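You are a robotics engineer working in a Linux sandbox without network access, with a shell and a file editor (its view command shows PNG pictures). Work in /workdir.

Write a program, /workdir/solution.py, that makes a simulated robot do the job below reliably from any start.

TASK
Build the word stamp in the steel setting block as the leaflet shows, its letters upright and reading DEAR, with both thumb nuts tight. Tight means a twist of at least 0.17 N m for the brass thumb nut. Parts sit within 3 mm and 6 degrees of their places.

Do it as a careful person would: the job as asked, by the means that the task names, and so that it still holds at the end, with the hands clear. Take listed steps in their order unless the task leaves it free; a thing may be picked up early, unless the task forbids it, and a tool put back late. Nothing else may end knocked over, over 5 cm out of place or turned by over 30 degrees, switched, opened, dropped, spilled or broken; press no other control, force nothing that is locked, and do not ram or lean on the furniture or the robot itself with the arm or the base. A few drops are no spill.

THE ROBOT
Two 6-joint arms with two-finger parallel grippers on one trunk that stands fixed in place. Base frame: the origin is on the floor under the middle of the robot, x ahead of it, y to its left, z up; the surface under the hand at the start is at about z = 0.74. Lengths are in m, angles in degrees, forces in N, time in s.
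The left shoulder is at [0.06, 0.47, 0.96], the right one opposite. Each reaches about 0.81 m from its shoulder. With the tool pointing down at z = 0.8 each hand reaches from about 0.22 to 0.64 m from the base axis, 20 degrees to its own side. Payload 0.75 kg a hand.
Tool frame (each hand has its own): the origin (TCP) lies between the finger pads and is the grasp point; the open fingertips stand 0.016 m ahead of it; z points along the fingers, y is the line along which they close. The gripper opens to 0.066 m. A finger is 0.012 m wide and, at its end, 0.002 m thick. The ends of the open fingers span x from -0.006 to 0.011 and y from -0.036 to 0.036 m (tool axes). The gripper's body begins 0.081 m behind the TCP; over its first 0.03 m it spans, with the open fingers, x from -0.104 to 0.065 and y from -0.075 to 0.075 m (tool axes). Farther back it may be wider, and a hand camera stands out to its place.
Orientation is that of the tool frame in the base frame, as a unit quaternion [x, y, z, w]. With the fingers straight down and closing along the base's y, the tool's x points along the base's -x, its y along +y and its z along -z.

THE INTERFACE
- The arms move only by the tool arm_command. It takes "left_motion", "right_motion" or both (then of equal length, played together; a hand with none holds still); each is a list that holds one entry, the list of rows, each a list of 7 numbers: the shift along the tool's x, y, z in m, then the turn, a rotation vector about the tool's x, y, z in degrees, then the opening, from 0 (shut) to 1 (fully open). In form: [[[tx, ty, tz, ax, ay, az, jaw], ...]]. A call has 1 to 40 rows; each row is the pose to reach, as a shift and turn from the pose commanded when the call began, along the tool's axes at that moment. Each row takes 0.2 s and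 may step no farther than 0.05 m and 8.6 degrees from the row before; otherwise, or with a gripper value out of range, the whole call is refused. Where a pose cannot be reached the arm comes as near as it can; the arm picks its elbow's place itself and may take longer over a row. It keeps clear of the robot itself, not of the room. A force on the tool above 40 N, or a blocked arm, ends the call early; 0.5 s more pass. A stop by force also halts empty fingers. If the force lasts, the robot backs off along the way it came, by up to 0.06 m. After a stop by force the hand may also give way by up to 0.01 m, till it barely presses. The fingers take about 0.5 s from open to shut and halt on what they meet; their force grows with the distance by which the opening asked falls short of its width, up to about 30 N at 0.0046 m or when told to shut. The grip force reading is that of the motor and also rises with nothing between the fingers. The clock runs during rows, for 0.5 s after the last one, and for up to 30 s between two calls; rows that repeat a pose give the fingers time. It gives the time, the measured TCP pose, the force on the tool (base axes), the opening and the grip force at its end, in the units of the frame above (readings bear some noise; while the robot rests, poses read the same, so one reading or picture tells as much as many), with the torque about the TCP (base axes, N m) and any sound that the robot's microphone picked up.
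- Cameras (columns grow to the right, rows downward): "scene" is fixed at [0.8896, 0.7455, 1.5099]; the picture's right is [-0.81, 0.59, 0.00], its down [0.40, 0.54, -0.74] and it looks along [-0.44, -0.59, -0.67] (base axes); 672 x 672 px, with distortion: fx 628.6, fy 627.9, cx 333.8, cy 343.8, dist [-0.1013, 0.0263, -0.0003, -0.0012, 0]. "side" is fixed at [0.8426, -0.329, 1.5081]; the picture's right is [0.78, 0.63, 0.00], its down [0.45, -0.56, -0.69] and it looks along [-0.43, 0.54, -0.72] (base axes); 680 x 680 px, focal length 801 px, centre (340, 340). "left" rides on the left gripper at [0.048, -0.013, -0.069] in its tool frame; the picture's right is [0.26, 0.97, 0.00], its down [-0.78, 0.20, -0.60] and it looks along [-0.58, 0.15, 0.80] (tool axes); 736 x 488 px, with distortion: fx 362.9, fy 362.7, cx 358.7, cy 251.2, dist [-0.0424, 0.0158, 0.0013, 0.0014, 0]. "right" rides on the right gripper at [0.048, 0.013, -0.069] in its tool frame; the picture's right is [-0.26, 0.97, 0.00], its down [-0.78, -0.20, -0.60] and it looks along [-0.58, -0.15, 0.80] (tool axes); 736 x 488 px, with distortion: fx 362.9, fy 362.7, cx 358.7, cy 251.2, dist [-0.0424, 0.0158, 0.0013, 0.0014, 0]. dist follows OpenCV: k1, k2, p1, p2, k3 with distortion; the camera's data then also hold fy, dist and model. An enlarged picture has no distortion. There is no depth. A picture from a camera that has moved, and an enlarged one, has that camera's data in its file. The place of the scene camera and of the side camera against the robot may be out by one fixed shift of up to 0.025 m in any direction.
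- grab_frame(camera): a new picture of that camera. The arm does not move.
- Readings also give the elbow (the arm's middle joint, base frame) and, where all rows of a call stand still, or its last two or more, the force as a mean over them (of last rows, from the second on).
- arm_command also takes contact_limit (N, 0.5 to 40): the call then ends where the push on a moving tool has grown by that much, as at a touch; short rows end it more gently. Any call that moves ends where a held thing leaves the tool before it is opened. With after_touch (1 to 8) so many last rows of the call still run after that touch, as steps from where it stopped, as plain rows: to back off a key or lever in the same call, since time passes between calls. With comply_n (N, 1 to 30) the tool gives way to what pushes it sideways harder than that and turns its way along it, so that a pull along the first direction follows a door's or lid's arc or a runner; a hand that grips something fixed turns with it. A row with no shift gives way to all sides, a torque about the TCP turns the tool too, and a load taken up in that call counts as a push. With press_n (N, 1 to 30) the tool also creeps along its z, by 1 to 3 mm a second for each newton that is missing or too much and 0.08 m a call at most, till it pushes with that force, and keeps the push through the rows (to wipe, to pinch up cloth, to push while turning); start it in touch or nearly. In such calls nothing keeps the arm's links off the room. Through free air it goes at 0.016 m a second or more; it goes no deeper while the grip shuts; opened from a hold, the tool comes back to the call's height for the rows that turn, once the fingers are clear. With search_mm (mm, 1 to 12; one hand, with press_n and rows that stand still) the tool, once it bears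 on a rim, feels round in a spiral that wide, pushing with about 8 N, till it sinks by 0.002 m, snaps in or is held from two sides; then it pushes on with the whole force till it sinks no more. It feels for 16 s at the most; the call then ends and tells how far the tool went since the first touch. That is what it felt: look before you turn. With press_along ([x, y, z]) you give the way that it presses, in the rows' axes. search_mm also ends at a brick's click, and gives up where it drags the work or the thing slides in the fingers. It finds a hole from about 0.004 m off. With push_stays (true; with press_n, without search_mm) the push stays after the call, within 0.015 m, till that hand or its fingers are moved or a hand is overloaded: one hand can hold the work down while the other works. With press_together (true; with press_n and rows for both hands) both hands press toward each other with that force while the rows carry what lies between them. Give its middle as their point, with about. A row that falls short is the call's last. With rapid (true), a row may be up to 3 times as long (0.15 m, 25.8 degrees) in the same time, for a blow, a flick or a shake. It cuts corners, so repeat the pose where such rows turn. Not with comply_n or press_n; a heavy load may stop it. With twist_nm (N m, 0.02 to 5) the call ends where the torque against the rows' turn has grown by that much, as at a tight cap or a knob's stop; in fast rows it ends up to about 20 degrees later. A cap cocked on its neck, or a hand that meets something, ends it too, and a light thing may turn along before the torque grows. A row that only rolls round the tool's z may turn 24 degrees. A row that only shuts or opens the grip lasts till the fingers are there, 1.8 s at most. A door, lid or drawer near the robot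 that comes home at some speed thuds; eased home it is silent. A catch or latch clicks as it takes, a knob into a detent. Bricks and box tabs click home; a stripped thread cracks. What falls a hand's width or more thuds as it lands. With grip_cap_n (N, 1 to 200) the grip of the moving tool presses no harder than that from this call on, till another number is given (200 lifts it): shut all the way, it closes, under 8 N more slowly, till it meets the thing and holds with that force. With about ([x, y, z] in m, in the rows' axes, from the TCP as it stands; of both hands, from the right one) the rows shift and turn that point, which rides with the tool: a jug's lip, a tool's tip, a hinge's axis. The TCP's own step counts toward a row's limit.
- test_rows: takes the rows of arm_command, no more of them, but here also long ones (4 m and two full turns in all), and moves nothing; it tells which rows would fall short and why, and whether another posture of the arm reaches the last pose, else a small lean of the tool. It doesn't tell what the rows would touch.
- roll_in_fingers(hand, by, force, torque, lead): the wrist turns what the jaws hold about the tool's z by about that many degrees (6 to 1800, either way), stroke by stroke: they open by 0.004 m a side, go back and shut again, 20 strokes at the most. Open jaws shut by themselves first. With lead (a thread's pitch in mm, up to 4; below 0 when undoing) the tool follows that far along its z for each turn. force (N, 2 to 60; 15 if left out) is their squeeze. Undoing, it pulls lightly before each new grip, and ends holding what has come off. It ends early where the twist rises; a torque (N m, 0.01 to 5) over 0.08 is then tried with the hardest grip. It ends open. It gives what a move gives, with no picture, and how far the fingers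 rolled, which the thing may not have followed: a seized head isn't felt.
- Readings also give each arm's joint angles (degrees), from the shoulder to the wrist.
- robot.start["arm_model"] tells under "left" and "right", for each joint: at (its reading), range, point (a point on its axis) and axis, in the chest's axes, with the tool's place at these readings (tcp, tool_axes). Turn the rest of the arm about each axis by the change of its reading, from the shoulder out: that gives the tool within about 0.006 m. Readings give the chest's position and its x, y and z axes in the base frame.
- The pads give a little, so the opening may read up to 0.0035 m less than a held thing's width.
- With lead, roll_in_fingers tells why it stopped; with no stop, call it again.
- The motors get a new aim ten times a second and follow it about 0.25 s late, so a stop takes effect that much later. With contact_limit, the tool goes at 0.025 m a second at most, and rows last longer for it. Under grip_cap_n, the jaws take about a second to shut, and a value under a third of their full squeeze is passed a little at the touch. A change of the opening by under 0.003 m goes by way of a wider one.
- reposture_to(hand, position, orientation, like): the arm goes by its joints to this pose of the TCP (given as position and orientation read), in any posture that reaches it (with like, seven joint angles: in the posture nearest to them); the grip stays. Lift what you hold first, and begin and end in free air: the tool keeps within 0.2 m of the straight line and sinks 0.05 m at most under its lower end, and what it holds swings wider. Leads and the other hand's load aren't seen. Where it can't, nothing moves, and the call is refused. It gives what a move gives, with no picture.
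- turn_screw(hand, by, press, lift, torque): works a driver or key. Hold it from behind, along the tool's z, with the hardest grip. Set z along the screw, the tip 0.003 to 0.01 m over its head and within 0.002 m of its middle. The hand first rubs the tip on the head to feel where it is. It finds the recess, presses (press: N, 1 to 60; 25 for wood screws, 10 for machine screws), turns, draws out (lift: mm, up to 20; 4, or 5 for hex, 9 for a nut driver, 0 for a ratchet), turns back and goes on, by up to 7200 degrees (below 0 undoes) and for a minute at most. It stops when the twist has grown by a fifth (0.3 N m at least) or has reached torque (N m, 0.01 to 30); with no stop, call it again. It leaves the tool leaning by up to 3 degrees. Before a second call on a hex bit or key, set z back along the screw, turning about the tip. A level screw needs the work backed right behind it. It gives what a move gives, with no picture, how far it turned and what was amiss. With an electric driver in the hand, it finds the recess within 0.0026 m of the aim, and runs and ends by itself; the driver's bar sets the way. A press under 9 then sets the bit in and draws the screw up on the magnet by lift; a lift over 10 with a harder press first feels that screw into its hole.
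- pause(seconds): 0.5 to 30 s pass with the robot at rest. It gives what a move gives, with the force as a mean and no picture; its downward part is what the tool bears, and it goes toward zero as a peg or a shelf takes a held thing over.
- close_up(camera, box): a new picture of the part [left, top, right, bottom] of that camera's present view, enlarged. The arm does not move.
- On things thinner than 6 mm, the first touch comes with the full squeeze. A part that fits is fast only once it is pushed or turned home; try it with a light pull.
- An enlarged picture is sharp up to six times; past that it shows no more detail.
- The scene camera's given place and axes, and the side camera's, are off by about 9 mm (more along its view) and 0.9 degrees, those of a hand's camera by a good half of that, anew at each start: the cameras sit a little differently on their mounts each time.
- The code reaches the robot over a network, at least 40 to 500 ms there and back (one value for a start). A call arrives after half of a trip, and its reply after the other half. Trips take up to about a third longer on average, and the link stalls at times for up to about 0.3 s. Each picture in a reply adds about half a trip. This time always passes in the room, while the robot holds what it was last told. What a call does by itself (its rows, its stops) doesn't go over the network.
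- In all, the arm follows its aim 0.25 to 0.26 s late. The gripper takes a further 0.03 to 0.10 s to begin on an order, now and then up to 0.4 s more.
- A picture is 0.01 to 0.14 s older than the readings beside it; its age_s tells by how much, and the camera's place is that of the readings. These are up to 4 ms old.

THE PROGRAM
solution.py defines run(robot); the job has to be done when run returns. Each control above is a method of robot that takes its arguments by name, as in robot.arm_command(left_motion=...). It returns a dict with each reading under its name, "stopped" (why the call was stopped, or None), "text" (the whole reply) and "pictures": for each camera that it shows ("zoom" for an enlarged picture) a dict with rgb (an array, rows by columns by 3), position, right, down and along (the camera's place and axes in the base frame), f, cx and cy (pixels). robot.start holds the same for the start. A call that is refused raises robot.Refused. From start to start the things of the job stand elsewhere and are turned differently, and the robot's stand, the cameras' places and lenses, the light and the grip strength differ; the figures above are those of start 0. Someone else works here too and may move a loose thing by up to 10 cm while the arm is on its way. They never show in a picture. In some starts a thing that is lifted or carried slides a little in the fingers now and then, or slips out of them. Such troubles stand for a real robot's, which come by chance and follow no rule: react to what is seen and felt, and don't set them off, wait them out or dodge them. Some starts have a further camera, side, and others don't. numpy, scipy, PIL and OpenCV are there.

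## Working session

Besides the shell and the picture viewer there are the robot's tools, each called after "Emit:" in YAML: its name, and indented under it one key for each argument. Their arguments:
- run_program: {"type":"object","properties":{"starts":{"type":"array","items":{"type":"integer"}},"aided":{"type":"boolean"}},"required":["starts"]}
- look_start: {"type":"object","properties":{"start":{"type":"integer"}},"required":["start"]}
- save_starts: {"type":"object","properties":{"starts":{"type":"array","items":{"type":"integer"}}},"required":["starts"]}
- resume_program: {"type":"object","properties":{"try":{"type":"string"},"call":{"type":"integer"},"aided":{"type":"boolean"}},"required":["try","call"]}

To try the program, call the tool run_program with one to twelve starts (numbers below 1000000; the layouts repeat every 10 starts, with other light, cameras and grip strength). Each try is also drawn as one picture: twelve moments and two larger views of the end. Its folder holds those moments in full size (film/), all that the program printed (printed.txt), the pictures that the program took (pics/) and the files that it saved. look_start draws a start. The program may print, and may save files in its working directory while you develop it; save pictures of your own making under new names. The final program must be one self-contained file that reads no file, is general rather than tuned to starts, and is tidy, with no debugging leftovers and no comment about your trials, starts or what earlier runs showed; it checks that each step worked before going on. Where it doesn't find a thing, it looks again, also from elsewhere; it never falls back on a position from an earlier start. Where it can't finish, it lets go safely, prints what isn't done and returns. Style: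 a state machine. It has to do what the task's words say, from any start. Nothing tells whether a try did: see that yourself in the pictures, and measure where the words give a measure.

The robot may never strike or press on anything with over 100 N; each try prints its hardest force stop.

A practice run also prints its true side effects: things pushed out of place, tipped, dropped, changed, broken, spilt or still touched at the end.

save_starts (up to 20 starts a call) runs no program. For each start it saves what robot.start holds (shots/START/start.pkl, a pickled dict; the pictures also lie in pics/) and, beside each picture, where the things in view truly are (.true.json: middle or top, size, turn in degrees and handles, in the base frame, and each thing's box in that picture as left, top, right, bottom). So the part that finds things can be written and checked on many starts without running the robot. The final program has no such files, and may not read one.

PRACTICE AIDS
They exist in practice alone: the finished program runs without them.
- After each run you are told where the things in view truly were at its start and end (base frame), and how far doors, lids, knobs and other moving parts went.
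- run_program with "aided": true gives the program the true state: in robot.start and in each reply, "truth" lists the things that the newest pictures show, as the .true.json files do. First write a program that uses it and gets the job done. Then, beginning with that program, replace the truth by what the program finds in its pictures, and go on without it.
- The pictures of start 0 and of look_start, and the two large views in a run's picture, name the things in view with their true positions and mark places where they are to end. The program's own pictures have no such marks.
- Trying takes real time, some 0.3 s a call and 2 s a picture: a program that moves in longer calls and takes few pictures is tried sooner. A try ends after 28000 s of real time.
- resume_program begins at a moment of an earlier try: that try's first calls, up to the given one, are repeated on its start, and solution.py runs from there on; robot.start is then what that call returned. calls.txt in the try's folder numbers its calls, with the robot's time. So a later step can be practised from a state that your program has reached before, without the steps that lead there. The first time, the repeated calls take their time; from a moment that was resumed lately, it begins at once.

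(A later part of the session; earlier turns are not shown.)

```bash
cd /workdir && cat src/i_skills.py
```

```text
# ---------------------------------------------------------------- skills

PARKING = {'left': hanging((0.27, 0.36, 1.1), -15), 'right': hanging((0.28, -0.34, 1.07), 15)}
HUBS = {'left': (0.35, 0.08), 'right': (0.35, -0.1)}
TOUCH = 7.0
SNUG, TIGHT = 0.13, 0.27
SPARE_GAP, PRESS = 0.8 * MM, 3 * MM
STANDING = spread((6, 6, 0.1), (0.1, 0.1, 5))
ON_STUD = spread((0.3, 0.3, 0.5), 0.7)
IN_FINGERS, IN_SEAT, ASKEW = spread(2, 5), spread(1.5, 3), spread(5, 10)


def raised(place, height):
    return shift(z=height) @ place


class Hands:
    """What the arms do with the parts, guided by the hand cameras."""

    def __init__(self, robot, parts):
        self.parts, self.arms = parts, {side: Arm(robot, side) for side in SIDES}
        self.eyes = Eyes(parts, {side: arm.mount for side, arm in self.arms.items()})
        self.gauged, self.parked, self.lost = set(), set(), {}

    @property
    def belief(self):
        for side, arm in self.arms.items():
            if self.eyes.belief.joints.get(side) is not arm.q:
                self.eyes.belief.arm_at(side, arm.q)
        return self.eyes.belief

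    def held(self, side):
        return next((part for part in self.parts if self.belief.support.get(part) == side), None)

    def room(self, but=()):
        carried = [part for side in SIDES if self.held(side) for part in self.eyes.riders(self.held(side))]
        return Room(self.belief, self.parts, list(but) + carried)

    def lose(self, part):
        """Notes that a part has to be sought near where it was. One that carries others keeps its last pose."""
        self.lost[part] = self.belief.place(part)[:3, 3]
        if len(self.eyes.riders(part)) == 1:
            self.belief.forget(part)

    # ---- going about

    def path(self, side, tools, start=None):
        path = [self.arms[side].q if start is None else start]
        for tool in tools:
            path += line(SIDES[side], path[-1], self.belief.readings_for(side, tool))
        return path[1:]

    @staticmethod
    def check(side, stopped):
        if stopped:
            raise Trouble(f'the {side} arm was stopped: {stopped}')

    def go(self, side, *tools):
        self.check(side, self.arms[side].follow(self.path(side, tools)))

    def travel(self, side, goal):
        """Takes the hand up, over and down to goal, as low as the things on the way allow."""
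        for other in SIDES:
            if other != side:
                self.park(other)
        self.parked.discard(side)
        self.check(side, self.arms[side].follow(self.route(side, goal)))

    def route(self, side, goal):
        arm, room, part, start = self.arms[side], self.room(), self.held(side), self.belief.place(side)
        load = apply(self.belief.between(side, part)[0], part.look.corners) if part else np.zeros((0, 3))
        lowest = np.vstack([load, (0, 0, FINGERTIP * MM)])
        floor = CLUTTER_Z + max(-(lowest @ tool[2, :3]).min() for tool in (start, goal))
        for height in floor + np.array([0, 0.025, 0.05, 0.09, 0.15, 0.27]):
            up, over = (raised(tool, max(0.0, height - tool[2, 3])) for tool in (start, goal))
            hub = [pose(tool[:3, :3], (*HUBS[side], tool[2, 3])) for tool in (up, over)]
            for stops in ([over], hub + [over]):
                rise = self.path(side, [up])
                across = self.path(side, stops, rise[-1])
                if room.passes(side, across, max(arm.opening, arm.jaw), load):
                    return rise + across + self.path(side, [goal], across[-1])
        raise Trouble(f'there is no free way for the {side} hand')

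    def park(self, side):
        if side not in self.parked:
            self.check(side, self.arms[side].follow(self.route(side, PARKING[side])))
            self.parked.add(side)

    def rise(self):
        """Takes both hands straight up, over everything, and then to their parking places."""
        for arm in self.arms.values():
            arm.anchor(joints_for(arm.sign, raised(arm.tool, max(0.0, 1.07 - arm.tool[2, 3]))))
        for side in sorted(SIDES, key=lambda side: -abs(self.arms[side].tool[1, 3])):
            self.arms[side].anchor(joints_for(SIDES[side], PARKING[side]))
            self.parked.add(side)

    def withdraw(self, side):
        """Lifts a hand clear of its work; it opens fully unless it holds a part."""
        arm = self.arms[side]
        self.go(side, raised(self.belief.place(side), 0.05))
        if not self.held(side):
            arm.grip(FULL_OPENING)
        if not arm.anchored:
            arm.anchor(arm.q)

    def back_off(self, side):
        """Takes a hand out of whatever it was doing; it keeps only a part that it still holds."""
        arm = self.arms[side]
        if self.held(side) and arm.opening < 12 * MM:
            self.lose(self.held(side))
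        if not self.held(side):
            arm.grip(arm.opening + 2 * PICK_GAP)
        self.withdraw(side)

    # ---- looking

    def look(self, side):
        arm = self.arms[side]
        picture = arm.picture()
        self.eyes.show(side, picture, arm.q, arm.opening)
        if not self.held(side) and side not in self.gauged and self.eyes.gauge_fingers():
            self.gauged.add(side)

    def track(self, part, least=0.3):
        """Updates a part from the last picture; if it should show there and doesn't, it is sought farther off."""
        eyes, support = self.eyes, self.belief.support[part]
        if support == TABLE:
            return eyes.track(part, STANDING, least) or eyes.find(part, around(self.belief.place(part)[:, 3], 0.12))
        return eyes.track(part, IN_FINGERS if support in SIDES else IN_SEAT, least) or eyes.track(part, ASKEW)

    def confirm_all(self, but=()):
        """Sharpens the belief on the resting parts, and follows up loose ones that don't show where they should."""
        for part in self.parts[:-1]:
            if part not in but and self.belief.knows(part) and self.belief.support[part] not in SIDES:
                if not self.eyes.confirm(part) and self.belief.support[part] == TABLE and self.eyes.in_view(part):
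                    self.track(part)

    def sight_anew(self, side, part, least=0.3):
        """Looks at a part and what it rests on; tells whether it still is about where it was believed to be."""
        before, stack = self.belief.place(part), self.belief.stack(part)
        self.look(side)
        if self.held(side):
            self.track(self.held(side))
        self.confirm_all(but=stack)
        if not any([self.track(each, least) for each in stack]):
            self.lose(stack[0])
            raise Trouble(f'the {stack[0]} is not where it was')
        moved = step_of(inv(before) @ self.belief.place(part))
        return np.linalg.norm(moved[:3]) < 0.012 and np.degrees(np.linalg.norm(moved[3:])) < 12

    # ---- fine moves

    def offset(self, key, goal):
        """The shift and turn, in base axes, that take a hand or what it holds to goal."""
        now = self.belief.place(key)
        return goal[:3, 3] - now[:3, 3], rotvec(goal @ inv(now))

    def tool_for(self, side, key, goal):
        """The tool pose that brings key, the hand or what it holds, to goal."""
        return goal @ self.belief.between(key, side)[0]

    def centre(self, side, key, goal, tolerance):
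        """Trims the wrist till key will pass through goal when the shoulder alone lowers the arm."""
        arm = self.arms[side]
        for _ in range(4):
            way, twist = self.offset(key, goal)
            rates = jacobian(arm.sign, arm.q)
            rates[:3] += np.cross(rates[3:].T, self.belief.between(side, key)[0][:3, 3] @ arm.tool[:3, :3].T).T
            change = np.linalg.solve(rates[[0, 1, 2, 5]][:, [1, 3, 4, 5]], np.r_[way, twist[2]])[1:]
            miss = np.linalg.norm(rates[:2, 3:] @ change)
            if (miss < tolerance and abs(np.degrees(change[2])) < 0.45) or way[2] > -2 * MM:
                return
            self.check(side, arm.trim(np.clip(np.degrees(change), -4, 4)))

    def lower(self, side, key, goal, straight_from, beyond=0.0):
        """Lowers key to goal, or beyond it, till it meets something; tells how far over goal it ends."""
        for _ in range(30):
            height = -self.offset(key, goal)[0][2]
            if height + beyond < 0.8 * MM or self.arms[side].push > TOUCH:
                break
            straight = height < straight_from
            self.check(side, self.arms[side].sink(min(height + beyond, (3.0 if straight else 1.8) * MM), straight))
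        return height

    # ---- pick and place

    def reach(self, move):
        """Brings the open fingers round the part; False if it has moved so that a new plan is needed."""
        part, side, hold, arm = move.part, move.side, move.hold, self.arms[move.side]
        self.travel(side, raised(self.belief.place(part) @ hold.tool, 0.06))
        if not self.sight_anew(side, part):
            return False
        self.eyes.map_table()
        arm.jaw = min(hold.width + 2 * PICK_GAP, FULL_OPENING)
        self.go(side, *(raised(self.belief.place(part) @ hold.tool, height) for height in (0.045, 0.02)))
        if not self.sight_anew(side, part):
            self.withdraw(side)
            return False
        goal = self.belief.place(part) @ hold.tool
        self.go(side, raised(goal, 0.006))
        self.centre(side, side, goal, 0.9 * MM)
        self.lower(side, side, goal, 0, beyond=-1.2 * MM)
        if np.abs(self.offset(side, goal)[0]).max() > 4.5 * MM:
            raise Trouble(f'the fingers do not get down to the {part}')
        return True

    def pinch(self, move):
        arm = self.arms[move.side]
        arm.grip(0)
        if not -4.5 * MM < arm.opening - move.hold.width < 2 * MM:
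            raise Trouble(f'the fingers closed to {arm.opening / MM:.1f} mm on the {move.part}')

    def grasp(self, move):
        """Closes the fingers on the part, which from then on goes with the hand."""
        try:
            self.pinch(move)
        except Trouble:
            self.lose(move.part)
            raise
        slid = step_of(self.belief.between(move.side, move.part)[0] @ move.hold.tool) * (1, 0, 1, 0, 1, 0)
        place = pose_of(slid) @ inv(move.hold.tool)
        carry = adjoint(inv(place))
        self.belief.seat(move.part, move.side, place, carry @ spread((0.8, 0.4, 0.8), (1, 1, 0.8)) @ carry.T)

    def check_held(self, move):
        if self.arms[move.side].opening < move.hold.width - 6 * MM:
            self.lose(move.part)
            raise Trouble(f'the {move.part} has left the fingers')

    def goal(self, move):
        return self.belief.place(move.support) @ move.place

    def height(self, move):
        """How far the part is over its goal."""
        return -self.offset(move.part, self.goal(move))[0][2]

    def over_goal(self, move, height):
        """The tool pose at which the held part is this high over its goal."""
        return self.tool_for(move.side, move.part, raised(self.goal(move), height))

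    def let_go(self, move):
        self.arms[move.side].grip(move.hold.width + 2 * LEAVE_GAP)
        self.withdraw(move.side)

    def release(self, move, cov):
        """Leaves the part on its support, where it settles level."""
        place = self.belief.between(move.support, move.part)[0]
        level = pose(turn('z', yaw_of(place))[:3, :3], (*place[:2, 3], move.place[2, 3]))
        self.belief.seat(move.part, move.support, level, cov)
        self.let_go(move)

    def set_down(self, move):
        """Stands the held part on its spot of the table; False if that has been taken meanwhile."""
        self.travel(move.side, self.over_goal(move, 0.04))
        self.check_held(move)
        self.look(move.side)
        self.confirm_all()
        self.track(move.part)
        if self.room().gap(apply(self.goal(move), move.part.look.corners)) < 8 * MM:
            return False
        self.go(move.side, self.over_goal(move, 0.004))
        self.lower(move.side, move.part, self.goal(move), np.inf, beyond=4 * MM)
        self.check_held(move)
        self.release(move, spread((2, 2, 0.1), (0.1, 0.1, 3)))
        return True

    def vantage(self, move):
        """A tool pose near the goal from which the held part hides least of what it goes into."""
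        over, room, arm = self.over_goal(move, move.part.mouth + 0.027), self.room(), self.arms[move.side]
        load = apply(self.belief.between(move.side, move.part)[0], move.part.look.corners)
        options = [(0.5, over)]
        for x, y in itertools.product((0, -0.03, 0.03, 0.06), (0, -0.03, 0.03, -0.055, 0.055)):
            way = over[:3, :2] @ (x, y)
            tool = shift(*way[:2]) @ over
            if room.arm_cost(move.side, tool) < 3 and (x == y == 0 or room.passes(
                    move.side, [self.belief.readings_for(move.side, tool)], arm.opening, load)):
                options.append((self.eyes.doubt(move.support, move.side, tool) + 0.002 * np.hypot(x, y), tool))
        return cheapest(options)[0][1]

    def sight_fit(self, move):
        """Looks at the held part and at the little that shows of its seat."""
        self.check_held(move)
        self.look(move.side)
        self.track(move.part)
        for other in self.eyes.riders(self.belief.stack(move.support)[0]):
            self.eyes.confirm(other, least=0.04)

    def insert(self, move, depth, seeks):
        """Lowers the held part into its seat; tells whether it got to within depth of it."""
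        part, side = move.part, move.side
        self.go(side, self.over_goal(move, part.mouth + 0.024), self.over_goal(move, part.mouth + 0.009))
        self.sight_fit(move)
        self.centre(side, part, raised(self.goal(move), part.mouth), 0.7 * MM)
        self.lower(side, part, self.goal(move), part.mouth - 2 * MM, beyond=3 * MM)
        for _ in range(seeks):
            if self.height(move) > depth:
                self.arms[side].seek(-self.belief.place(side)[2, :3])
        self.check_held(move)
        if self.height(move) > depth:
            self.sight_fit(move)
        return self.height(move) < depth

    def draw(self, move, way):
        """Pulls the block along way by the frame in its pocket, step by step, with the hand kept upright."""
        side, arm, block = move.side, self.arms[move.side], move.support
        self.pinch(move)
        start = self.belief.place(side)
        for _ in range(40):
            gone = (self.belief.place(side) - start)[:3, 3] * (1, 1, 0)
            if (way - gone) @ unit(way) < 2 * MM or np.abs(arm.aim - arm.q).max() > 12:
                break
            goal = shift(*gone + 4 * MM * unit(way - gone) - PRESS * UP) @ start
            self.check(side, arm.haul(self.belief.readings_for(side, goal)))
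        self.belief.nudge(block, shift(*gone) @ self.belief.place(block), spread((2, 2, 0), (0, 0, 3)))
        self.check(side, arm.relax())
        self.let_go(move)

    # ---- screwing

    def sector(self, move):
        return self.room([move.part]).sector(move.side, self.goal(move), move.hold)

    def astray(self, move):
        """How far (mm) the nut lies from its place between the fingers, along the tool's axes."""
        return (self.belief.between(move.side, move.part)[0] - inv(move.hold.tool))[:3, 3] / MM

    def roll(self, move, level, angle, pace=20.0, **options):
        """Rolls the hand round the stud to angle, as for a nut this high over its seat; tells why it was stopped."""
        side, arm, nut = move.side, self.arms[move.side], raised(self.goal(move), level)
        angles = np.linspace(arm.aim[5], angle, int(abs(angle - arm.aim[5]) / pace) + 2)
        tools = rolled(self.belief, side, nut, move.hold, angles)
        return arm.roll([self.belief.readings_for(side, tool) for tool in tools], **options)

    def wind_back(self, move, first, last):
        """Opens the fingers a little and brings them round the nut to where a stroke begins."""
        side, arm = move.side, self.arms[move.side]
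        arm.grip(move.hold.width + 2 * STROKE_GAP)
        for _ in range(6):
            self.check(side, self.roll(move, self.height(move), first))
            if abs(self.astray(move)[2]) < 3.6:
                self.look(side)
                self.confirm_all(but=[move.part])
                if not self.track(move.part) or np.linalg.norm(self.offset(move.part, self.goal(move))[0][:2]) > 2.5 * MM:
                    raise Trouble(f'the {move.part} is not on its stud')
                x, y, z = self.astray(move)
                if abs(x) < 2.8 and abs(y) < 2.5 and abs(z) < 3.8:
                    return
            self.check(side, self.roll(move, self.height(move), first + np.clip(last - first, -50, 50)))
        raise Trouble(f'the fingers do not come to rest round the {move.part}')

    def stroke(self, move, angles, pace, twist):
        """Turns the gripped nut through angles, bearing down on it; tells whether it took this twist on the way."""
        arm, height = self.arms[move.side], self.height(move)
        before, level = arm.q[5], height + self.astray(move)[2] * MM - PRESS
        for angle in angles:
            stopped = self.roll(move, level, angle, pace, twist_nm=max(twist - max(arm.twist(), 0), 0.06))
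            if np.linalg.norm(self.astray(move)[:2]) > 7 or 'force on' in (stopped or '') or 'left the' in (stopped or ''):
                raise Trouble(f'the hand was pushed off the {move.part}')
            met = bool(stopped) or arm.twist() > twist
            if met:
                break
        turns = abs(arm.q[5] - before) / 360
        lower = min(turns * THREAD_PITCH * MM, height + 0.5 * MM)
        self.belief.nudge(move.part, raised(self.belief.place(move.part), -lower), spread((0, 0, 0.3 * turns), 0))
        return met

    def start_thread(self, move):
        """Turns the held nut on the end of its thread, so that it takes, and lets go."""
        place = inv(self.goal(move)) @ self.belief.place(move.part)
        self.belief.seat(move.part, move.support, raised(move.place, np.clip(place[2, 3], 4 * MM, 8 * MM)), ON_STUD)
        self.stroke(move, self.sector(move)[1:], 15, SNUG)
        self.let_go(move)

    def run_down(self, move):
        """Spins the nut down till it is just short of the plate."""
        first, last = self.sector(move)
        for _ in range(int(360 * (THREAD_LENGTH / THREAD_PITCH + 3) / abs(last - first)) + 1):
            left = 360 * (self.height(move) - SPARE_GAP) / (THREAD_PITCH * MM)
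            if left < 60:
                return
            self.wind_back(move, first, last)
            self.pinch(move)
            if self.stroke(move, [first + np.clip(last - first, -left, left)], 20, SNUG):
                return
        raise Trouble(f'the {move.part} does not come down')

    def tighten(self, move, twist):
        """Turns the nut on slowly till it takes this twist."""
        first, last = self.sector(move)
        for _ in range(int(360 * 3.5 / abs(last - first)) + 1):
            self.wind_back(move, first, last)
            self.pinch(move)
            if self.stroke(move, np.linspace(first, last, int(abs(last - first) / 40) + 2)[1:], 3, twist):
                return
        raise Trouble(f'the {move.part} does not take a twist of {twist} N m')
```

```bash
cd /workdir && cat src/j_job.py; cat tools/devlog.py
```

```text
# ---------------------------------------------------------------- the job

VIEWS = [('left', (0.28, 0.19, 1.04), -15), ('left', (0.27, 0.05, 1.02), -15), ('left', (0.29, -0.05, 0.98), -15),
         ('left', (0.36, 0.1, 1.0), 60), ('right', (0.27, -0.08, 1.0), 15), ('right', (0.36, -0.03, 0.98), -50),
         ('right', (0.33, -0.16, 0.95), 15), ('left', (0.33, 0.02, 0.95), 0), ('left', (0.31, 0.17, 0.95), 0)]
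SEATED = spread((0.8, 0.8, 0.7), (1.5, 1.5, 2))
MOST_TRIES, MOST_TROUBLES = 14, 25


class State(enum.Enum):
    RISE, SURVEY, CHOOSE, PICK, SET_DOWN, INSERT, VERIFY, DRAW, SCREW, INSPECT, RECOVER, RETREAT, END = range(13)


class Work(enum.Enum):
    PLACE, RUN_DOWN, SNUG, TIGHTEN = 'put in place', 'run down', 'made snug', 'tightened'


class Job:
    """The state machine. Each state is the method of its name, which returns the next state."""

    def __init__(self, robot):
        self.parts = make_parts()
        self.block, self.frame, self.handle, *self.letters, first, second, self.leaflet = self.parts
        self.nuts = [first, second]
        self.hands = Hands(robot, self.parts)
        self.eyes = self.hands.eyes
        # One nut alone would lever the plate up, so both go down before either is tightened.
        self.steps = [(part, Work.PLACE) for part in [self.frame] + self.letters + [self.handle]] + [
            (first, Work.PLACE), (first, Work.RUN_DOWN), (second, Work.PLACE), (second, Work.RUN_DOWN),
            (second, Work.SNUG), (first, Work.TIGHTEN), (second, Work.TIGHTEN)]
        self.move = self.way = self.reading = None
        self.tries = self.troubles = self.draws = 0

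    @property
    def belief(self):
        return self.hands.belief

    def run(self, state=State.RISE):
        while state is not State.END:
            try:
                state = getattr(self, state.name.lower())()
            except Trouble as trouble:
                print(f'{state.name.lower()}: {trouble}')
                self.troubles += 1
                if state in (State.PICK, State.SET_DOWN, State.INSERT, State.DRAW):
                    self.move.hold.cost += 0.5
                if state is State.RETREAT:
                    state = State.END
                else:
                    state = State.RECOVER if self.troubles < MOST_TROUBLES else State.RETREAT
        for part, work in self.steps:
            print(f'Not done: the {part} is not {work.value}.')

    def step_done(self):
        part, work = self.steps.pop(0)
        self.tries = 0
        print(f'The {part} is {work.value}.')

    def rise(self):
        self.hands.rise()
        return State.SURVEY

    # ---- finding the parts

    def missing(self):
        return [part for part in [self.leaflet] + self.parts[:-1]
                if part in self.hands.lost or part not in self.belief.support]

    def views(self):
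        """Tool poses to look from: first round the places where parts were lost, then over the whole table."""
        sides = sorted(SIDES, key=lambda side: side in self.hands.parked)
        for part, at in list(self.hands.lost.items()):
            for yaw in (0, 70, -70, 140, -140):
                tool = hanging((*at[:2], 0.93), yaw) @ shift(0.11)
                side = next((side for side in sides if self.hands.room().arm_cost(side, tool) < 3), None)
                if side and part in self.hands.lost:
                    yield side, tool
        for side, at, yaw in VIEWS:
            yield side, hanging(at, yaw)

    def search(self, part):
        """Seeks a part in the last picture; one that was lost may also have come to rest in its seat or on the block."""
        if part is self.leaflet:
            return self.eyes.find(part, ((0.25, 0.55), (0.3, 0.8)), 8)
        if self.move and self.move.part is part and self.move.support != TABLE and self.belief.knows(self.move.support):
            if self.eyes.find_at(part, self.move.support, self.move.place, ASKEW):
                return True
        if self.eyes.find(part, ZONE):
            return True
        if part not in self.hands.lost or part is self.block:
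            return False
        near = around(self.belief.place(self.block)[:, 3], 0.1)
        return any(self.eyes.find(part, near, 3, height, PERCHED) for height in (0.013, 0.024, 0.038))

    def survey(self):
        least = 0 if self.eyes.bare.any() else 2
        for count, (side, tool) in enumerate(self.views()):
            if count >= least and not self.missing():
                break
            self.hands.travel(side, tool)
            self.hands.look(side)
            self.hands.confirm_all(but=self.missing())
            for part in self.missing():
                if self.search(part):
                    self.hands.lost.pop(part, None)
            self.eyes.map_table()
        return State.CHOOSE

    # ---- choosing the next move

    def seats(self, part):
        """What a part goes on, and its places there."""
        if part is self.frame:
            return self.block, [shift(z=POCKET_FLOOR * MM) @ turn('z', yaw) for yaw in (0, 180)]
        if part is self.handle:
            return self.frame, [shift(z=PLATE_SEAT * MM) @ turn('z', yaw) for yaw in (0, 180)]
        if part in self.letters:
            slot = self.letters.index(part)
            if slot == 0:
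                self.reading = turn('z', 180 * (self.belief.place(self.frame)[1, 0] > 0))
            return self.frame, [self.reading @ shift((slot - 1.5) * PITCH * MM, 0, LETTER_SEAT * MM)]
        taken = [self.end_of(nut) for nut in self.nuts if (nut, Work.PLACE) not in self.steps]
        return self.frame, [shift(end * STUD_X * MM, 0, NUT_SEAT * MM) @ turn('z', yaw)
                            for end in (-1, 1) if end not in taken for yaw in range(0, 360, 45)]

    def end_of(self, nut):
        return np.sign(self.belief.between(self.frame, nut)[0][0, 3])

    def picks(self, part):
        if self.belief.support[part] in SIDES:
            return [(0.0, self.move.side, self.move.hold)]
        return holds_on(self.hands.room([part]), part)

    def draw_needed(self):
        """Plans to draw the block nearer, by its frame, if a stud is too far off for a hand to turn its nut."""
        room = self.hands.room(self.eyes.riders(self.block))
        if self.draws > 2 or stud_stretch(room, self.belief.place(self.block)) < (STUD_REACH if self.draws else 0.581):
            return False
        self.way = plan_draw(self.eyes, room, self.block)
        if self.way is None:
            return False
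        room, seat = self.hands.room([self.frame]), self.belief.between(self.block, self.frame)[0]
        picks = [(cost + hold.cost, side, hold) for cost, side, hold in holds_on(room, self.frame)]
        _, side, hold = cheapest_at(room, cheapest(picks), shift(*self.way) @ self.belief.place(self.frame), LEAVE_GAP)
        self.move = Move(self.frame, side, hold, self.block, seat)
        return hold is not None

    def choose(self):
        if not self.steps:
            return State.INSPECT
        if (self.frame, Work.PLACE) not in self.steps and not self.sits(self.frame):
            self.steps.insert(0, (self.frame, Work.PLACE))
        part, work = self.steps[0]
        self.tries += 1
        if self.tries > MOST_TRIES:
            return State.RETREAT
        absent = [each for each in self.missing() if each in (part, self.block, self.leaflet)]
        if absent:
            self.tries += 4
            raise Trouble(f'not found: {absent}')
        if work is Work.PLACE and self.sits(part):
            self.step_done()
            return State.CHOOSE
        if part is not self.frame and self.belief.support[part] not in SIDES and self.draw_needed():
            return State.DRAW
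        room = self.hands.room(self.eyes.riders(part))
        if work is Work.PLACE:
            move = plan_move(room, part, self.picks(part), *self.seats(part), free_spots(self.eyes, room, part))
        else:
            move = plan_screwing(room, part, self.frame, shift(self.end_of(part) * STUD_X * MM, 0, NUT_SEAT * MM))
        if move is None:
            raise Trouble(f'there is no way to get at the {part}')
        self.move = move
        if work is not Work.PLACE:
            return State.SCREW
        return self.carry() if self.belief.support[part] in SIDES else State.PICK

    # ---- handling

    def carry(self):
        return State.SET_DOWN if self.move.support == TABLE else State.INSERT

    def pick(self):
        if not self.hands.reach(self.move):
            return State.CHOOSE
        self.hands.grasp(self.move)
        return self.carry()

    def set_down(self):
        self.hands.set_down(self.move)
        return State.CHOOSE

    def insert(self):
        move, hands = self.move, self.hands
        hands.travel(move.side, hands.vantage(move))
        hands.check_held(move)
        if not hands.sight_anew(move.side, move.support, least=0.15):
            return State.CHOOSE
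        hands.travel(move.side, hands.over_goal(move, move.part.mouth + 0.025))
        depth = (THREAD_LENGTH * (move.part in self.nuts) + 3) * MM
        # Feeling round with a long part that is half in would drag the block, so those are aimed anew first.
        seeks = (0, 0, 0, 2) if move.part in (self.frame, self.handle) else (2, 2, 2)
        if not any(hands.insert(move, depth, count) for count in seeks):
            self.tries += 2
            raise Trouble(f'the {move.part} does not go in')
        if move.part in self.nuts:
            hands.start_thread(move)
        else:
            hands.release(move, SEATED)
        return State.VERIFY

    def sits(self, part):
        """Whether a part is believed to be in one of its seats."""
        if self.belief.support.get(part) not in self.parts:
            return False
        if part in self.nuts:
            x, y, z = self.belief.between(self.frame, part)[0][:3, 3] / MM
            return np.hypot(abs(x) - STUD_X, y) < 2.5 and -2 < z - NUT_SEAT < THREAD_LENGTH + 2.5
        support, seats = self.seats(part)
        offs = [step_of(inv(seat) @ self.belief.between(support, part)[0]) for seat in seats]
        return any(np.abs(off[:3]).max() < 2.4 * MM and np.degrees(np.abs(off[3:]).max()) < 4.5 for off in offs)

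    def verify(self):
        part, side = self.move.part, self.move.side
        self.hands.look(side)
        for below in self.belief.stack(part)[:-1]:
            self.hands.track(below)
        if not self.hands.track(part):
            self.hands.lose(part)
            raise Trouble(f'the {part} is not where it was left')
        return State.CHOOSE

    def draw(self):
        if self.hands.reach(self.move):
            self.draws += 1
            self.hands.draw(self.move, self.way)
            self.hands.sight_anew(self.move.side, self.frame)
        return State.CHOOSE

    def screw(self):
        move, hands, work = self.move, self.hands, self.steps[0][1]
        self.belief.seat(move.part, self.frame, raised(move.place, hands.height(move)), ON_STUD)
        if not hands.reach(move):
            return State.CHOOSE
        if work is Work.RUN_DOWN:
            hands.run_down(move)
        else:
            hands.tighten(move, TIGHT if work is Work.TIGHTEN else SNUG)
        hands.let_go(move)
        self.step_done()
        return State.CHOOSE

    # ---- ending

    def inspect(self):
        self.hands.sight_anew(self.move.side, self.move.part)
        self.steps = [(part, Work.PLACE) for part in [self.frame, self.handle] + self.nuts if not self.sits(part)]
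        return State.RETREAT

    def recover(self):
        for side in SIDES:
            if side not in self.hands.parked:
                self.hands.back_off(side)
        return State.SURVEY

    def retreat(self):
        for side in SIDES:
            part = self.hands.held(side)
            if part:
                room, table = self.hands.room(), self.belief.place(TABLE)
                for spot in free_spots(self.eyes, room, part):
                    if room.cost(side, spot, self.move.hold, LEAVE_GAP) < np.inf and self.hands.set_down(
                            Move(part, side, self.move.hold, TABLE, inv(table) @ spot)):
                        break
            self.hands.park(side)
        return State.END


def run(robot):
    Job(robot).run()
# ---- dev logging (appended at build time only)
import sys,pickle,time,traceback,os
np.set_printoptions(precision=2,suppress=True,linewidth=200)
_LOG=open('log.txt','w'); _N=[0]; _J=[None]
def log(*a): print(*a,file=_LOG,flush=True)
def S6(T): return step_of(T)*[1e3,1e3,1e3,57.296,57.296,57.296]
def draw(pic,items,others=(),img=None):
    im=np.ascontiguousarray(pic.rgb[:,:,::-1].astype(np.uint8)) if img is None else img
    for shape,place in items:
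        e=Edges(pic,shape,place,others,3,piece_px=9)
        if not e.count: continue
        g,w=e.match(np.zeros(e.count),1.0)
        for p,ww in zip(e.origin,w):
            cv2.circle(im,tuple(int(round(v*16)) for v in p),14,(0,255,0) if ww>0.15 else (255,0,255),-1,cv2.LINE_AA,4)
    return im
def overlay(eyes):
    B=eyes.belief; im=draw(eyes.picture,[(eyes.fingers,B.between(eyes.camera,eyes.side)[0])])
    for p in eyes.parts:
        if B.knows(p): im=draw(eyes.picture,[(p.look.shape,B.between(eyes.camera,p)[0])],eyes.screens(B,[p]),im)
    return im
_pend=[None]
def _flush():
    if _pend[0]:
        eyes,name=_pend[0]; _pend[0]=None
        im=overlay(eyes); cv2.putText(im,name,(5,20),0,.6,(0,255,255),2); cv2.imwrite(name+'.jpg',im)
def _wrap(cls,name,after=None,before=None):
    f=getattr(cls,name)
    def g(self,*a,**k):
        if before: before(self,*a,**k)
        r=f(self,*a,**k)
        if after: after(self,r,*a,**k)
        return r
    setattr(cls,name,g)
def _call(self,r,control,**k):
    _N[0]+=1
    if control not in('grab_frame','close_up'):
        log('   #%d t%.0f %s %s xyz'%(_N[0],r['clock'],self.side[0],control[:4]),self.tool[:3,3]*1e3,'F',np.array(r.get(self.side+'_mean force',r[self.side+'_ft_force'])),'w %.1f'%(self.opening*1e3),'g %.0f'%r[self.side+'_gripper_force'],r['stopped'] or '', *[l for l in r['text'].split('\n') if 'sound' in l or 'heard' in l or 'short' in l])
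    if control=='roll_in_fingers': log(r['text'])
_wrap(Arm,'call',_call,lambda s,c,**k:_flush())
_wrap(Arm,'picture',lambda s,r,*a:_N.__setitem__(0,_N[0]+1),lambda s,*a:_flush())
_L={}
_wrap(Sight,'__init__',lambda s,r,*a:_L.__setitem__('s',s))
_wrap(Belief,'learn',lambda s,r,c,k,si,z:_L.update(chi=r,l=si))
def _look(self,r,side):
    _pend[0]=(self.eyes,'v%03d'%_N[0]); log('  look v%03d'%_N[0],side)
    B=self.eyes.belief; P=self.parts; ix=lambda k:P.index(k) if k in P else k
    pickle.dump(dict(x=B.x,cov=B.cov,support={ix(k):ix(v) for k,v in B.support.items()},base={ix(k):v for k,v in B.base.items()},joints=B.joints,side=side,opening=self.arms[side].opening,bare=np.packbits(self.eyes.bare),truth=self.arms[side].reply.get('truth')),open('v%03d.pkl'%_N[0],'wb'))
_wrap(Hands,'look',_look)
def _rel(self,part):
    B=self.belief
    if not B.knows(part): return ''
    return '%s %s'%(B.support[part],S6(B.between(B.support[part],part)[0]))
_sight=Eyes.sight
def _s(self,belief,part,slack,pinned=False,least=.3):
    r=_sight(self,belief,part,slack,pinned,least); s=_L['s']
    sh=self.share(belief,part,s.place) if not pinned and s.score else 0
    if sh and (slack.any() or (not r and sh>max(least,.3))): log('     sight',part,'ok' if r else 'NO','%.2f,%.2f/%.2f'%(s.score,s.weakest,sh),'moved',S6(inv(belief.between(self.camera,part)[0])@s.place))
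    return r
Eyes.sight=_s
_wrap(Eyes,'track',lambda s,r,p,*a,**k:r and log('      ->',p,'on',_rel(s,p),'chi %.0f'%_L['chi']))
_wrap(Eyes,'agrees',lambda s,r,p,*a:r or log('      surprise',p,'%.0f'%_L['chi']))
def _roll(s,r,move,level,angle,pace=20,**k):
    arm=s.arms[move.side]; log('      roll%s q5 %.0f twist %.3f T %.3f Fz %.0f h %.1f lvl %.1f'%('*' if k else '',arm.q[5],arm.twist(),arm.torque,arm.push,s.height(move)*1e3,level*1e3),'astray',s.astray(move).round(1),'lag',(arm.aim-arm.q)[1:3],r or '')
_wrap(Hands,'roll',_roll)
_wrap(Hands,'wind_back',lambda s,r,move,*a:log('      wound h %.2f gap %.2f'%(s.height(move)*1e3,s.belief.between(s.parts[2],move.part)[0][2,3]*1e3-PLATE_TOP),'handle',_rel(s,s.parts[2]),'block',S6(s.belief.place(s.parts[0]))[[0,1,5]]))
_wrap(Arm,'haul',lambda s,r,q:log('      haul lag',s.aim-s.q,'miss',q-s.q))
_FL=open('follow.txt','w')
_wrap(Arm,'follow',lambda s,r,path:_FL.write(' '.join('%.3f'%v for v in np.r_[s.sign,s.anchored,len(path),s.q,path[-1]-s.q,s.aim-held_up(s.sign,s.q),s.way,(s.tool-tool_at(s.sign,path[-1]))[:3,3]*1e3])+'\n') and _FL.flush())
MOST_TROUBLES=7
_wrap(Hands,'sector',lambda s,r,*a:log('      sector',np.array(r)))
_wrap(Hands,'draw',None,lambda s,m,way:log('      draw',way*1e3))
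_wrap(Hands,'insert',lambda s,r,m,*a:log('      inserted',r,'%.1f'%(s.height(m)*1e3)))
_wrap(Job,'sits',lambda s,r,p:log('      sits',p,r,_rel(s,p)))
_wrap(Arm,'trim',None,lambda s,c:log('      trim',c))
_wrap(Eyes,'find',lambda s,r,p,*a,**k:log('     find',p,r,*(['%.2f,%.2f'%(_L['l'].score,_L['l'].weakest),_rel(s,p)] if r else [])))
_wrap(Eyes,'gauge_fingers',lambda s,r:log('     gauge',r))
_OFF=['']
_wrap(Hands,'offset',lambda s,r,key,goal:log('      off',key,r[0]*1e3,np.degrees(r[1])) if sys._getframe(2).f_code.co_name in('lower','centre') else None)
def _mv(m): return 'None' if m is None or m.hold is None else '%s %s hold %s -> %s %s'%(m.part,m.side,np.r_[m.hold.tool[:3,3]*1e3,yaw_of(m.hold.tool@turn('y',180)),angle_between(m.hold.tool[:3,2],-UP)],m.support,S6(m.place))
def _dump(job,state):
    B=job.eyes.belief; P=job.parts; ix=lambda k:P.index(k) if k in P else k; m=job.move
    plain=lambda o:{k:v for k,v in vars(o).items() if isinstance(v,(int,float,str,set,np.ndarray,np.floating))}
    pickle.dump(dict(x=B.x,cov=B.cov,support={ix(k):ix(v) for k,v in B.support.items()},base={ix(k):v for k,v in B.base.items()},joints=B.joints,bare=np.packbits(job.eyes.bare),
        arms={s:plain(a) for s,a in job.hands.arms.items()},hands=plain(job.hands),lost={ix(k):v for k,v in job.hands.lost.items()},steps=[(ix(p),w.name) for p,w in job.steps],job=plain(job),state=state,
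        move=m and (ix(m.part),m.side,m.part.holds.index(m.hold) if m.hold in m.part.holds else 0,ix(m.support),m.place)),open('s%03d_%s.pkl'%(_N[0],state),'wb'))
class _Start:
    """robot whose start holds what a fresh Arm needs"""
    def __init__(s,robot,run):
        import json
        s._r=robot; s.start=dict(robot.start); s.start['pictures']={}
        for side in SIDES:
            d=json.load(open(run+'/pics/000_%s.json'%side)) if os.path.exists(run+'/pics/000_%s.json'%side) else json.load(open('/workdir/start0/pics/000_%s.json'%side)); d['rgb']=np.zeros((8,8,3)); s.start['pictures'][side]=d
    def __getattr__(s,k): return getattr(s._r,k)
def load_job(robot,run,name):
    run='/workdir/runs/'+run; d=pickle.load(open(run+'/'+name+'.pkl','rb')); job=Job(_Start(robot,run)); P=job.parts; ix=lambda k:P[k] if isinstance(k,int) else k
    B=job.eyes.belief; B.x,B.cov,B.joints=d['x'],d['cov'],d['joints']; _N[0]=int(name[1:4])
    B.support={ix(k):ix(v) for k,v in d['support'].items()}; B.base={ix(k):v for k,v in d['base'].items()}
    job.eyes.bare=np.unpackbits(d['bare'])[:job.eyes.bare.size].reshape(job.eyes.bare.shape)>0
    for s,a in job.hands.arms.items():
        a.mount=B.base[s,'mount']
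        if 'arms' in d: vars(a).update({k:v for k,v in d['arms'][s].items() if k not in('q','tool')})
    if 'arms' in d:
        vars(job.hands).update(d['hands']); m=d['move']
        if 'steps' in d: job.steps=[(P[i],Work[w]) for i,w in d['steps']]; vars(job).update(d['job']); job.hands.lost={P[k]:v for k,v in d['lost'].items()}
        else: job.steps=job.steps[len(d['done']):]
        if m:
            if isinstance(m[2],int): h=P[m[0]].holds[m[2]]
            else: h=Hold((0,0,0),0,0,0,0); vars(h).update(m[2])
            job.move=Move(P[m[0]],m[1],h,ix(m[3]),m[4])
        job.hands.look(m[1] if m else 'left')
    return job,d
for _st in State:
    if hasattr(Job,_st.name.lower()):
        _wrap(Job,_st.name.lower(),(lambda s,r:log('  move',_mv(s.move))) if _st.name=='CHOOSE' else None,(lambda n:lambda s:(log('==',n,s.move.part if s.move else '','at',_N[0],'cpu %.0f'%time.process_time()),_dump(s,n)))(_st.name))
_ti=Trouble.__init__
def _t(self,*a): log('!! TROUBLE',*a); _ti(self,*a)
Trouble.__init__=_t
_print=print
def print(*a,**k):
    _print(*a,**k)
    if 'file' not in k: log('>>',*a)
_run=run
def run(robot):
    try: _run(robot)
    finally: _flush()
```

```bash
cd /workdir && cp -r src src_040 && ls runs | tail -14 && ls runs/040_start117 | grep -v '^[vs][0-9]' && for s in 117 113; do echo == $s; grep -n -A70 "      draw \[" runs/040_start$s/log.txt | grep -E "draw|#|haul" | head -64 | cut -c1-150; done
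```

```text
038_start100
039_start100
040_start110
040_start111
040_start112
040_start113
040_start114
040_start115
040_start116
040_start117
040_start118
040_start119
040_start120
040_start121
calls.txt
film
film.png
follow.txt
log.txt
pics
printed.txt
solution.py
== 117
168:      draw [-36.96  15.31   0.  ]
169-   #65 t118 r arm_ xyz [486.9  -8.7 774.1] F [-0.75 -1.33  5.61] w 37.6 g 33 
170-   #66 t119 r arm_ xyz [486.7  -8.6 774. ] F [7.8 5.6 0.1] w 37.6 g 33 
171-      haul lag [ 0.44 -1.66  0.29  0.26 -0.35  0.04] miss [ 0.29  0.08  0.41  0.15 -0.29  0.  ]
172-   #67 t120 r arm_ xyz [487.   -8.3 773.8] F [ 1.8 -1.4 10.9] w 37.6 g 32 
173-      haul lag [ 0.8  -0.08 -0.14  0.06 -0.02  0.3 ] miss [ 0.36  0.22 -0.02 -0.2   0.33  0.26]
174-   #68 t122 r arm_ xyz [487.   -8.2 773.9] F [ -7.8 -10.3   8.1] w 37.6 g 33 
175-      haul lag [ 1.15 -0.36 -0.11  0.1  -0.54  0.21] miss [ 0.35 -0.06  0.67  0.04 -0.52 -0.09]
176-   #69 t123 r arm_ xyz [486.9  -8.1 773.8] F [ 3.1 -1.5  3.1] w 37.6 g 33 
177-      haul lag [ 1.4  -1.62  0.17  0.39 -0.63  0.13] miss [ 0.25  0.12  0.29  0.3  -0.09 -0.08]
178-   #70 t124 r arm_ xyz [487.1  -8.2 773.7] F [-3.5 -9.4 12.2] w 37.6 g 33 
179-      haul lag [ 1.68 -0.12 -0.    0.66 -0.52  0.12] miss [ 0.28  0.18  0.12  0.27  0.11 -0.01]
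180-   #71 t125 r arm_ xyz [487.1  -8.2 773.6] F [ -4.6 -10.7   9.8] w 37.6 g 33 
181-      haul lag [ 1.97 -0.09 -0.1   0.78 -0.32  0.13] miss [0.3  0.21 0.02 0.12 0.2  0.01]
182-   #72 t126 r arm_ xyz [487.1  -8.2 773.6] F [ 3.8 -4.4 12.1] w 37.6 g 33 
183-      haul lag [ 2.29  0.08 -0.52  0.71  0.34  0.34] miss [ 0.32  0.39 -0.4  -0.07  0.66  0.21]
184-   #73 t127 r arm_ xyz [486.6  -8.1 773.9] F [-1.9 -8.   3.2] w 37.6 g 33 
185-      haul lag [ 2.64 -0.17 -0.54  0.57  0.17  0.4 ] miss [ 0.34  0.13  0.24 -0.14 -0.18  0.06]
186-   #74 t129 r arm_ xyz [486.6  -8.2 773.6] F [8.1 0.  9.1] w 37.5 g 33 
187-      haul lag [ 2.94 -0.08 -0.13  0.68  0.38  0.42] miss [ 0.3   0.22 -0.01  0.11  0.22  0.03]
188-   #75 t130 r arm_ xyz [486.5  -8.2 773.7] F [ 3.1 -5.8  3.9] w 37.5 g 33 
189-      haul lag [ 3.27 -0.06 -0.17  0.63  0.61  0.56] miss [ 0.33  0.24 -0.05 -0.05  0.23  0.14]
190-   #76 t131 r arm_ xyz [486.3  -8.2 773.7] F [ 0.8 -8.2  4. ] w 37.5 g 33 
191-      haul lag [ 3.6  -0.22 -0.45  0.64  0.4   0.53] miss [ 0.33  0.08  0.33  0.01 -0.21 -0.03]
192-   #77 t132 r arm_ xyz [486.2  -8.3 773.7] F [ 4.6 -5.6  4.4] w 37.5 g 33 
193-      haul lag [ 3.93 -0.04 -0.19  0.61  0.64  0.59] miss [ 0.33  0.26 -0.07 -0.03  0.24  0.06]
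194-   #78 t133 r arm_ xyz [485.9  -8.1 773.7] F [ 2.  -8.   4.3] w 37.5 g 33 
195-      haul lag [ 4.25 -0.32 -0.22  0.64  0.2   0.5 ] miss [ 0.32 -0.02  0.56  0.03 -0.44 -0.09]
196-   #79 t134 r arm_ xyz [485.9  -8.1 773.7] F [13.   0.9  1.6] w 37.5 g 33 
197-      haul lag [ 4.55 -1.69  0.3   0.81 -0.05  0.35] miss [ 0.3   0.05  0.42  0.17 -0.26 -0.15]
198-   #80 t136 r arm_ xyz [486.   -8.1 773.5] F [  3.6 -11.4   9.2] w 37.5 g 33 
199-      haul lag [ 4.85 -0.11 -0.07  0.95  0.14  0.29] miss [ 0.3   0.19  0.05  0.14  0.19 -0.06]
200-   #81 t137 r arm_ xyz [485.9  -8.1 773.5] F [  5.3 -10.1   8.4] w 37.5 g 33 
201-      haul lag [ 5.13 -0.08 -0.14  1.08  0.36  0.23] miss [ 0.29  0.22 -0.02  0.13  0.23 -0.06]
202-   #82 t138 r arm_ xyz [484.3  -7.5 773.7] F [  4.4 -10.3   5.2] w 37.5 g 32 
203-      haul lag [ 5.25 -0.15  0.12  1.44  0.1  -0.18] miss [ 0.12  0.15  0.24  0.35 -0.27 -0.41]
204-   #83 t139 r arm_ xyz [479.2  -3.2 773.8] F [13.6  1.7 -2.3] w 37.9 g 33 
205-      haul lag [ 4.99 -1.6   0.11  1.42 -0.06 -0.45] miss [-0.27  0.14  0.23 -0.01 -0.16 -0.27]
206-   #84 t140 r arm_ xyz [472.7   2.3 773.6] F [12.4 -0.4  0.7] w 37.6 g 34 
207-      haul lag [ 4.65 -1.76  0.39  1.05 -0.46 -0.06] miss [-0.34 -0.02  0.51 -0.37 -0.4   0.39]
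208-   #85 t142 r arm_ xyz [472.6   2.2 773.4] F [10.9 -2.1  3.1] w 37.6 g 33 
209-      haul lag [ 4.97 -1.49 -0.25  0.84  0.07  0.99] miss [ 0.32  0.24 -0.13 -0.21  0.54  1.05]
210-   #86 t143 r arm_ xyz [447.2  22.1 773.7] F [-0.3 -8.   3.7] w 37.7 g 33 
211-      haul lag [ 2.41 -0.09 -0.72  0.52  0.09  0.49] miss [-2.56  0.21  0.06 -0.32  0.01 -0.5 ]
212-   #87 t144 r arm_ xyz [447.4  22.3 773.8] F [2.1 1.7 5. ] w 37.7 g 33 
213-   #88 t146 r arm_ xyz [447.1  22.5 774. ] F [0.09 0.27 0.63] w 43.6 g 0 
214-   #89 t148 r arm_ xyz [446.2  22.7 820.5] F [ 0.74  0.53 -2.71] w 43.6 g 0 
215-   #90 t149 r arm_ xyz [446.3  22.8 821.3] F [ 1.02  0.89 -2.95] w 65.6 g 0 
227-   #92 t158 r arm_ xyz [400.9 -63.3 827. ] F [ 5.   5.1 -2.4] w 65.6 g 0 
228-   #93 t165 r arm_ xyz [ 364.6 -133.9  836. ] F [ 4.13  4.56 -1.56] w 65.6 g 0 
232-   #95 t168 r arm_ xyz [ 365.8 -134.   795.9] F [0.89 0.22 1.62] w 35.5 g 0 
236-   #97 t171 r arm_ xyz [ 363.9 -136.4  778.9] F [-1.21 -0.57  1.29] w 35.5 g 0 
== 113
186:      draw [-28.28 -28.28   0.  ]
187-   #71 t140 l arm_ xyz [486.9  57.1 770.6] F [0.   0.24 5.78] w 37.4 g 33 
188-   #72 t142 l arm_ xyz [486.9  57.  770.6] F [-3.3  3.7  8.9] w 37.4 g 33 
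189-      haul lag [ 0.45 -0.1   0.03  0.16 -0.57  0.25] miss [ 0.34  0.23  0.15  0.13 -0.4   0.15]
190-   #73 t143 l arm_ xyz [487.2  56.8 770.5] F [ 0.1  3.4 15. ] w 37.4 g 33 
191-      haul lag [ 0.86 -0.12  0.04  0.12 -0.89  0.61] miss [ 0.41  0.2   0.16 -0.03 -0.32  0.36]
192-   #74 t144 l arm_ xyz [487.4  56.4 770.5] F [-3.5  6.9 15.1] w 38.0 g 34 
193-      haul lag [ 1.15 -0.22 -0.41  0.36 -1.36  0.77] miss [ 0.3   0.11  0.37  0.24 -0.47  0.16]
194-   #75 t146 l arm_ xyz [487.4  56.3 770.5] F [-10.9  15.9  14.6] w 38.0 g 33 
195-      haul lag [ 1.47 -0.12  0.06  0.6  -1.74  0.95] miss [ 0.31  0.21  0.18  0.23 -0.38  0.19]
196-   #76 t147 l arm_ xyz [487.9  55.6 770.6] F [-5.1 11.5 14.8] w 38.0 g 33 
197-      haul lag [ 1.83  0.12 -0.45  0.59 -1.44  1.07] miss [ 0.36  0.45 -0.33 -0.01  0.3   0.12]
198-   #77 t148 l arm_ xyz [488.4  54.5 770.8] F [-12.6  17.4  11.3] w 38.0 g 33 
199-      haul lag [ 2.2   0.14 -1.12  0.44 -1.05  1.1 ] miss [ 0.37  0.47 -0.34 -0.15  0.39  0.03]
200-   #78 t149 l arm_ xyz [489.1  52.8 770.7] F [-4.4 11.2 11.5] w 38.0 g 33 
201-      haul lag [ 2.5  -0.06 -0.74  0.41 -0.8   0.85] miss [ 0.3   0.27  0.04 -0.02  0.25 -0.25]
202-   #79 t151 l arm_ xyz [489.3  52.7 770.7] F [-6.5 13.8 10.7] w 38.0 g 33 
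203-      haul lag [ 2.86 -0.17 -0.5   0.49 -1.14  0.6 ] miss [ 0.36  0.17  0.28  0.08 -0.34 -0.25]
204-   #80 t152 l arm_ xyz [489.3  52.6 770.6] F [ 0.7  7.9 15.9] w 37.5 g 33 
205-      haul lag [ 3.13 -0.07 -0.05  0.81 -1.31  0.21] miss [ 0.27  0.27  0.07  0.31 -0.17 -0.38]
206-   #81 t153 l arm_ xyz [489.3  52.6 770.6] F [ 0.6 10.2 15.4] w 37.5 g 33 
207-      haul lag [ 3.41 -0.05 -0.08  1.12 -1.47 -0.16] miss [ 0.28  0.28  0.04  0.31 -0.16 -0.37]
208-   #82 t154 l arm_ xyz [489.3  52.5 770.6] F [-4.3 14.8 12.7] w 37.5 g 33 
209-      haul lag [ 3.73  0.03 -0.26  1.28 -1.45 -0.43] miss [ 0.32  0.36 -0.14  0.16  0.02 -0.27]
210-   #83 t156 l arm_ xyz [489.8  47.9 770.6] F [-6.7 17.   9.1] w 37.5 g 32 
211-      haul lag [ 3.85 -0.46  0.01  1.17 -1.24 -0.28] miss [ 0.11 -0.12  0.79 -0.11  0.21  0.15]
212-   #84 t157 l arm_ xyz [489.8  44.  770.9] F [-7.  18.   7.7] w 37.5 g 34 
213-      haul lag [ 3.98 -0.02 -0.83  0.96 -0.44  0.29] miss [ 0.14  0.32 -0.05 -0.21  0.8   0.57]
214-   #85 t158 l arm_ xyz [489.9  44.  770.8] F [ 0.4 11.7  8.9] w 37.5 g 33 
215-      haul lag [ 4.36  0.08 -1.03  0.86 -0.15  0.98] miss [ 0.38  0.42 -0.25 -0.1   0.29  0.69]
216-   #86 t160 l arm_ xyz [490.   43.9 770.8] F [-3.4 16.   6.9] w 37.5 g 33 
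217-      haul lag [ 4.68 -0.25 -0.35  0.96 -0.4   1.42] miss [ 0.32  0.1   0.43  0.09 -0.25  0.44]
218-   #87 t161 l arm_ xyz [489.9  43.9 770.8] F [-1.  14.8  8.6] w 37.7 g 33 
219-      haul lag [ 4.97  0.04 -0.27  1.13 -0.21  1.78] miss [ 0.29  0.39 -0.15  0.17  0.19  0.37]
220-   #88 t162 l arm_ xyz [489.8  43.6 770.8] F [ 4.9 11.5  8.7] w 37.7 g 34 
221-      haul lag [ 5.22 -0.37 -0.09  1.38 -0.66  1.93] miss [ 0.25 -0.02  0.69  0.25 -0.45  0.15]
222-   #89 t164 l arm_ xyz [489.8  43.6 770.7] F [10.4  7.8 13.2] w 37.7 g 33 
223-      haul lag [ 5.52 -0.01 -0.19  1.56 -0.49  2.21] miss [ 0.29  0.34 -0.07  0.18  0.16  0.27]
224-   #90 t165 l arm_ xyz [482.7  34.5 770.5] F [-0.4 15.1  7.7] w 37.7 g 33 
225-      haul lag [ 4.83 -0.5   0.06  1.39 -0.65  0.48] miss [-0.68 -0.15  0.84 -0.17 -0.16 -1.72]
226-   #91 t166 l arm_ xyz [481.3  33.2 770.6] F [12.5  2.1  3.8] w 37.5 g 33 
227-      haul lag [ 5.06 -1.45 -0.26  1.09 -0.26 -0.23] miss [ 0.23  0.34 -0.14 -0.3   0.39 -0.72]
228-   #92 t167 l arm_ xyz [480.2  32.3 770.7] F [5.6 8.6 6.3] w 37.8 g 33 
229-      haul lag [ 5.29 -0.03 -0.18  0.9   0.07 -0.66] miss [ 0.23  0.31 -0.06 -0.19  0.33 -0.43]
230-   #93 t169 l arm_ xyz [480.2  32.3 770.8] F [ 3.9 10.2  8.5] w 37.8 g 33 
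231-      haul lag [ 5.53 -0.21  0.24  1.09  0.11 -1.21] miss [ 0.24  0.13  0.36  0.19  0.04 -0.55]
232-   #94 t170 l arm_ xyz [480.2  32.3 770.8] F [10.1  5.9  8.1] w 37.8 g 32 
233-      haul lag [ 5.74 -0.03 -0.12  1.36  0.47 -1.69] miss [ 0.21  0.31  0.    0.27  0.36 -0.48]
234-   #95 t171 l arm_ xyz [458.8  15.9 770.8] F [0.1 9.8 5.9] w 37.8 g 33 
235-      haul lag [ 3.56 -0.24  0.31  1.24 -0.24 -0.37] miss [-2.18  0.1   0.43 -0.12 -0.72  1.32]
236-   #96 t173 l arm_ xyz [458.8  15.8 770.7] F [-3.1  2.7  1.2] w 37.6 g 34 
237-   #97 t175 l arm_ xyz [458.4  15.4 770.9] F [-2.35  2.38  0.22] w 43.7 g 0 
238-   #98 t177 l arm_ xyz [458.3  15.2 816.9] F [ 0.53 -0.61 -2.79] w 43.7 g 0 
239-   #99 t178 l arm_ xyz [458.7  14.7 818.5] F [ 0.59 -0.67 -2.5 ] w 65.5 g 0 
251-   #101 t186 l arm_ xyz [ 270.2  367.9 1102.1] F [ 0.2  -0.6  -2.31] w 65.5 g 0 
252-   #102 t191 r arm_ xyz [403.  -95.1 831.9] F [-3.74 -4.54  0.38] w 66.0 g 0 
```

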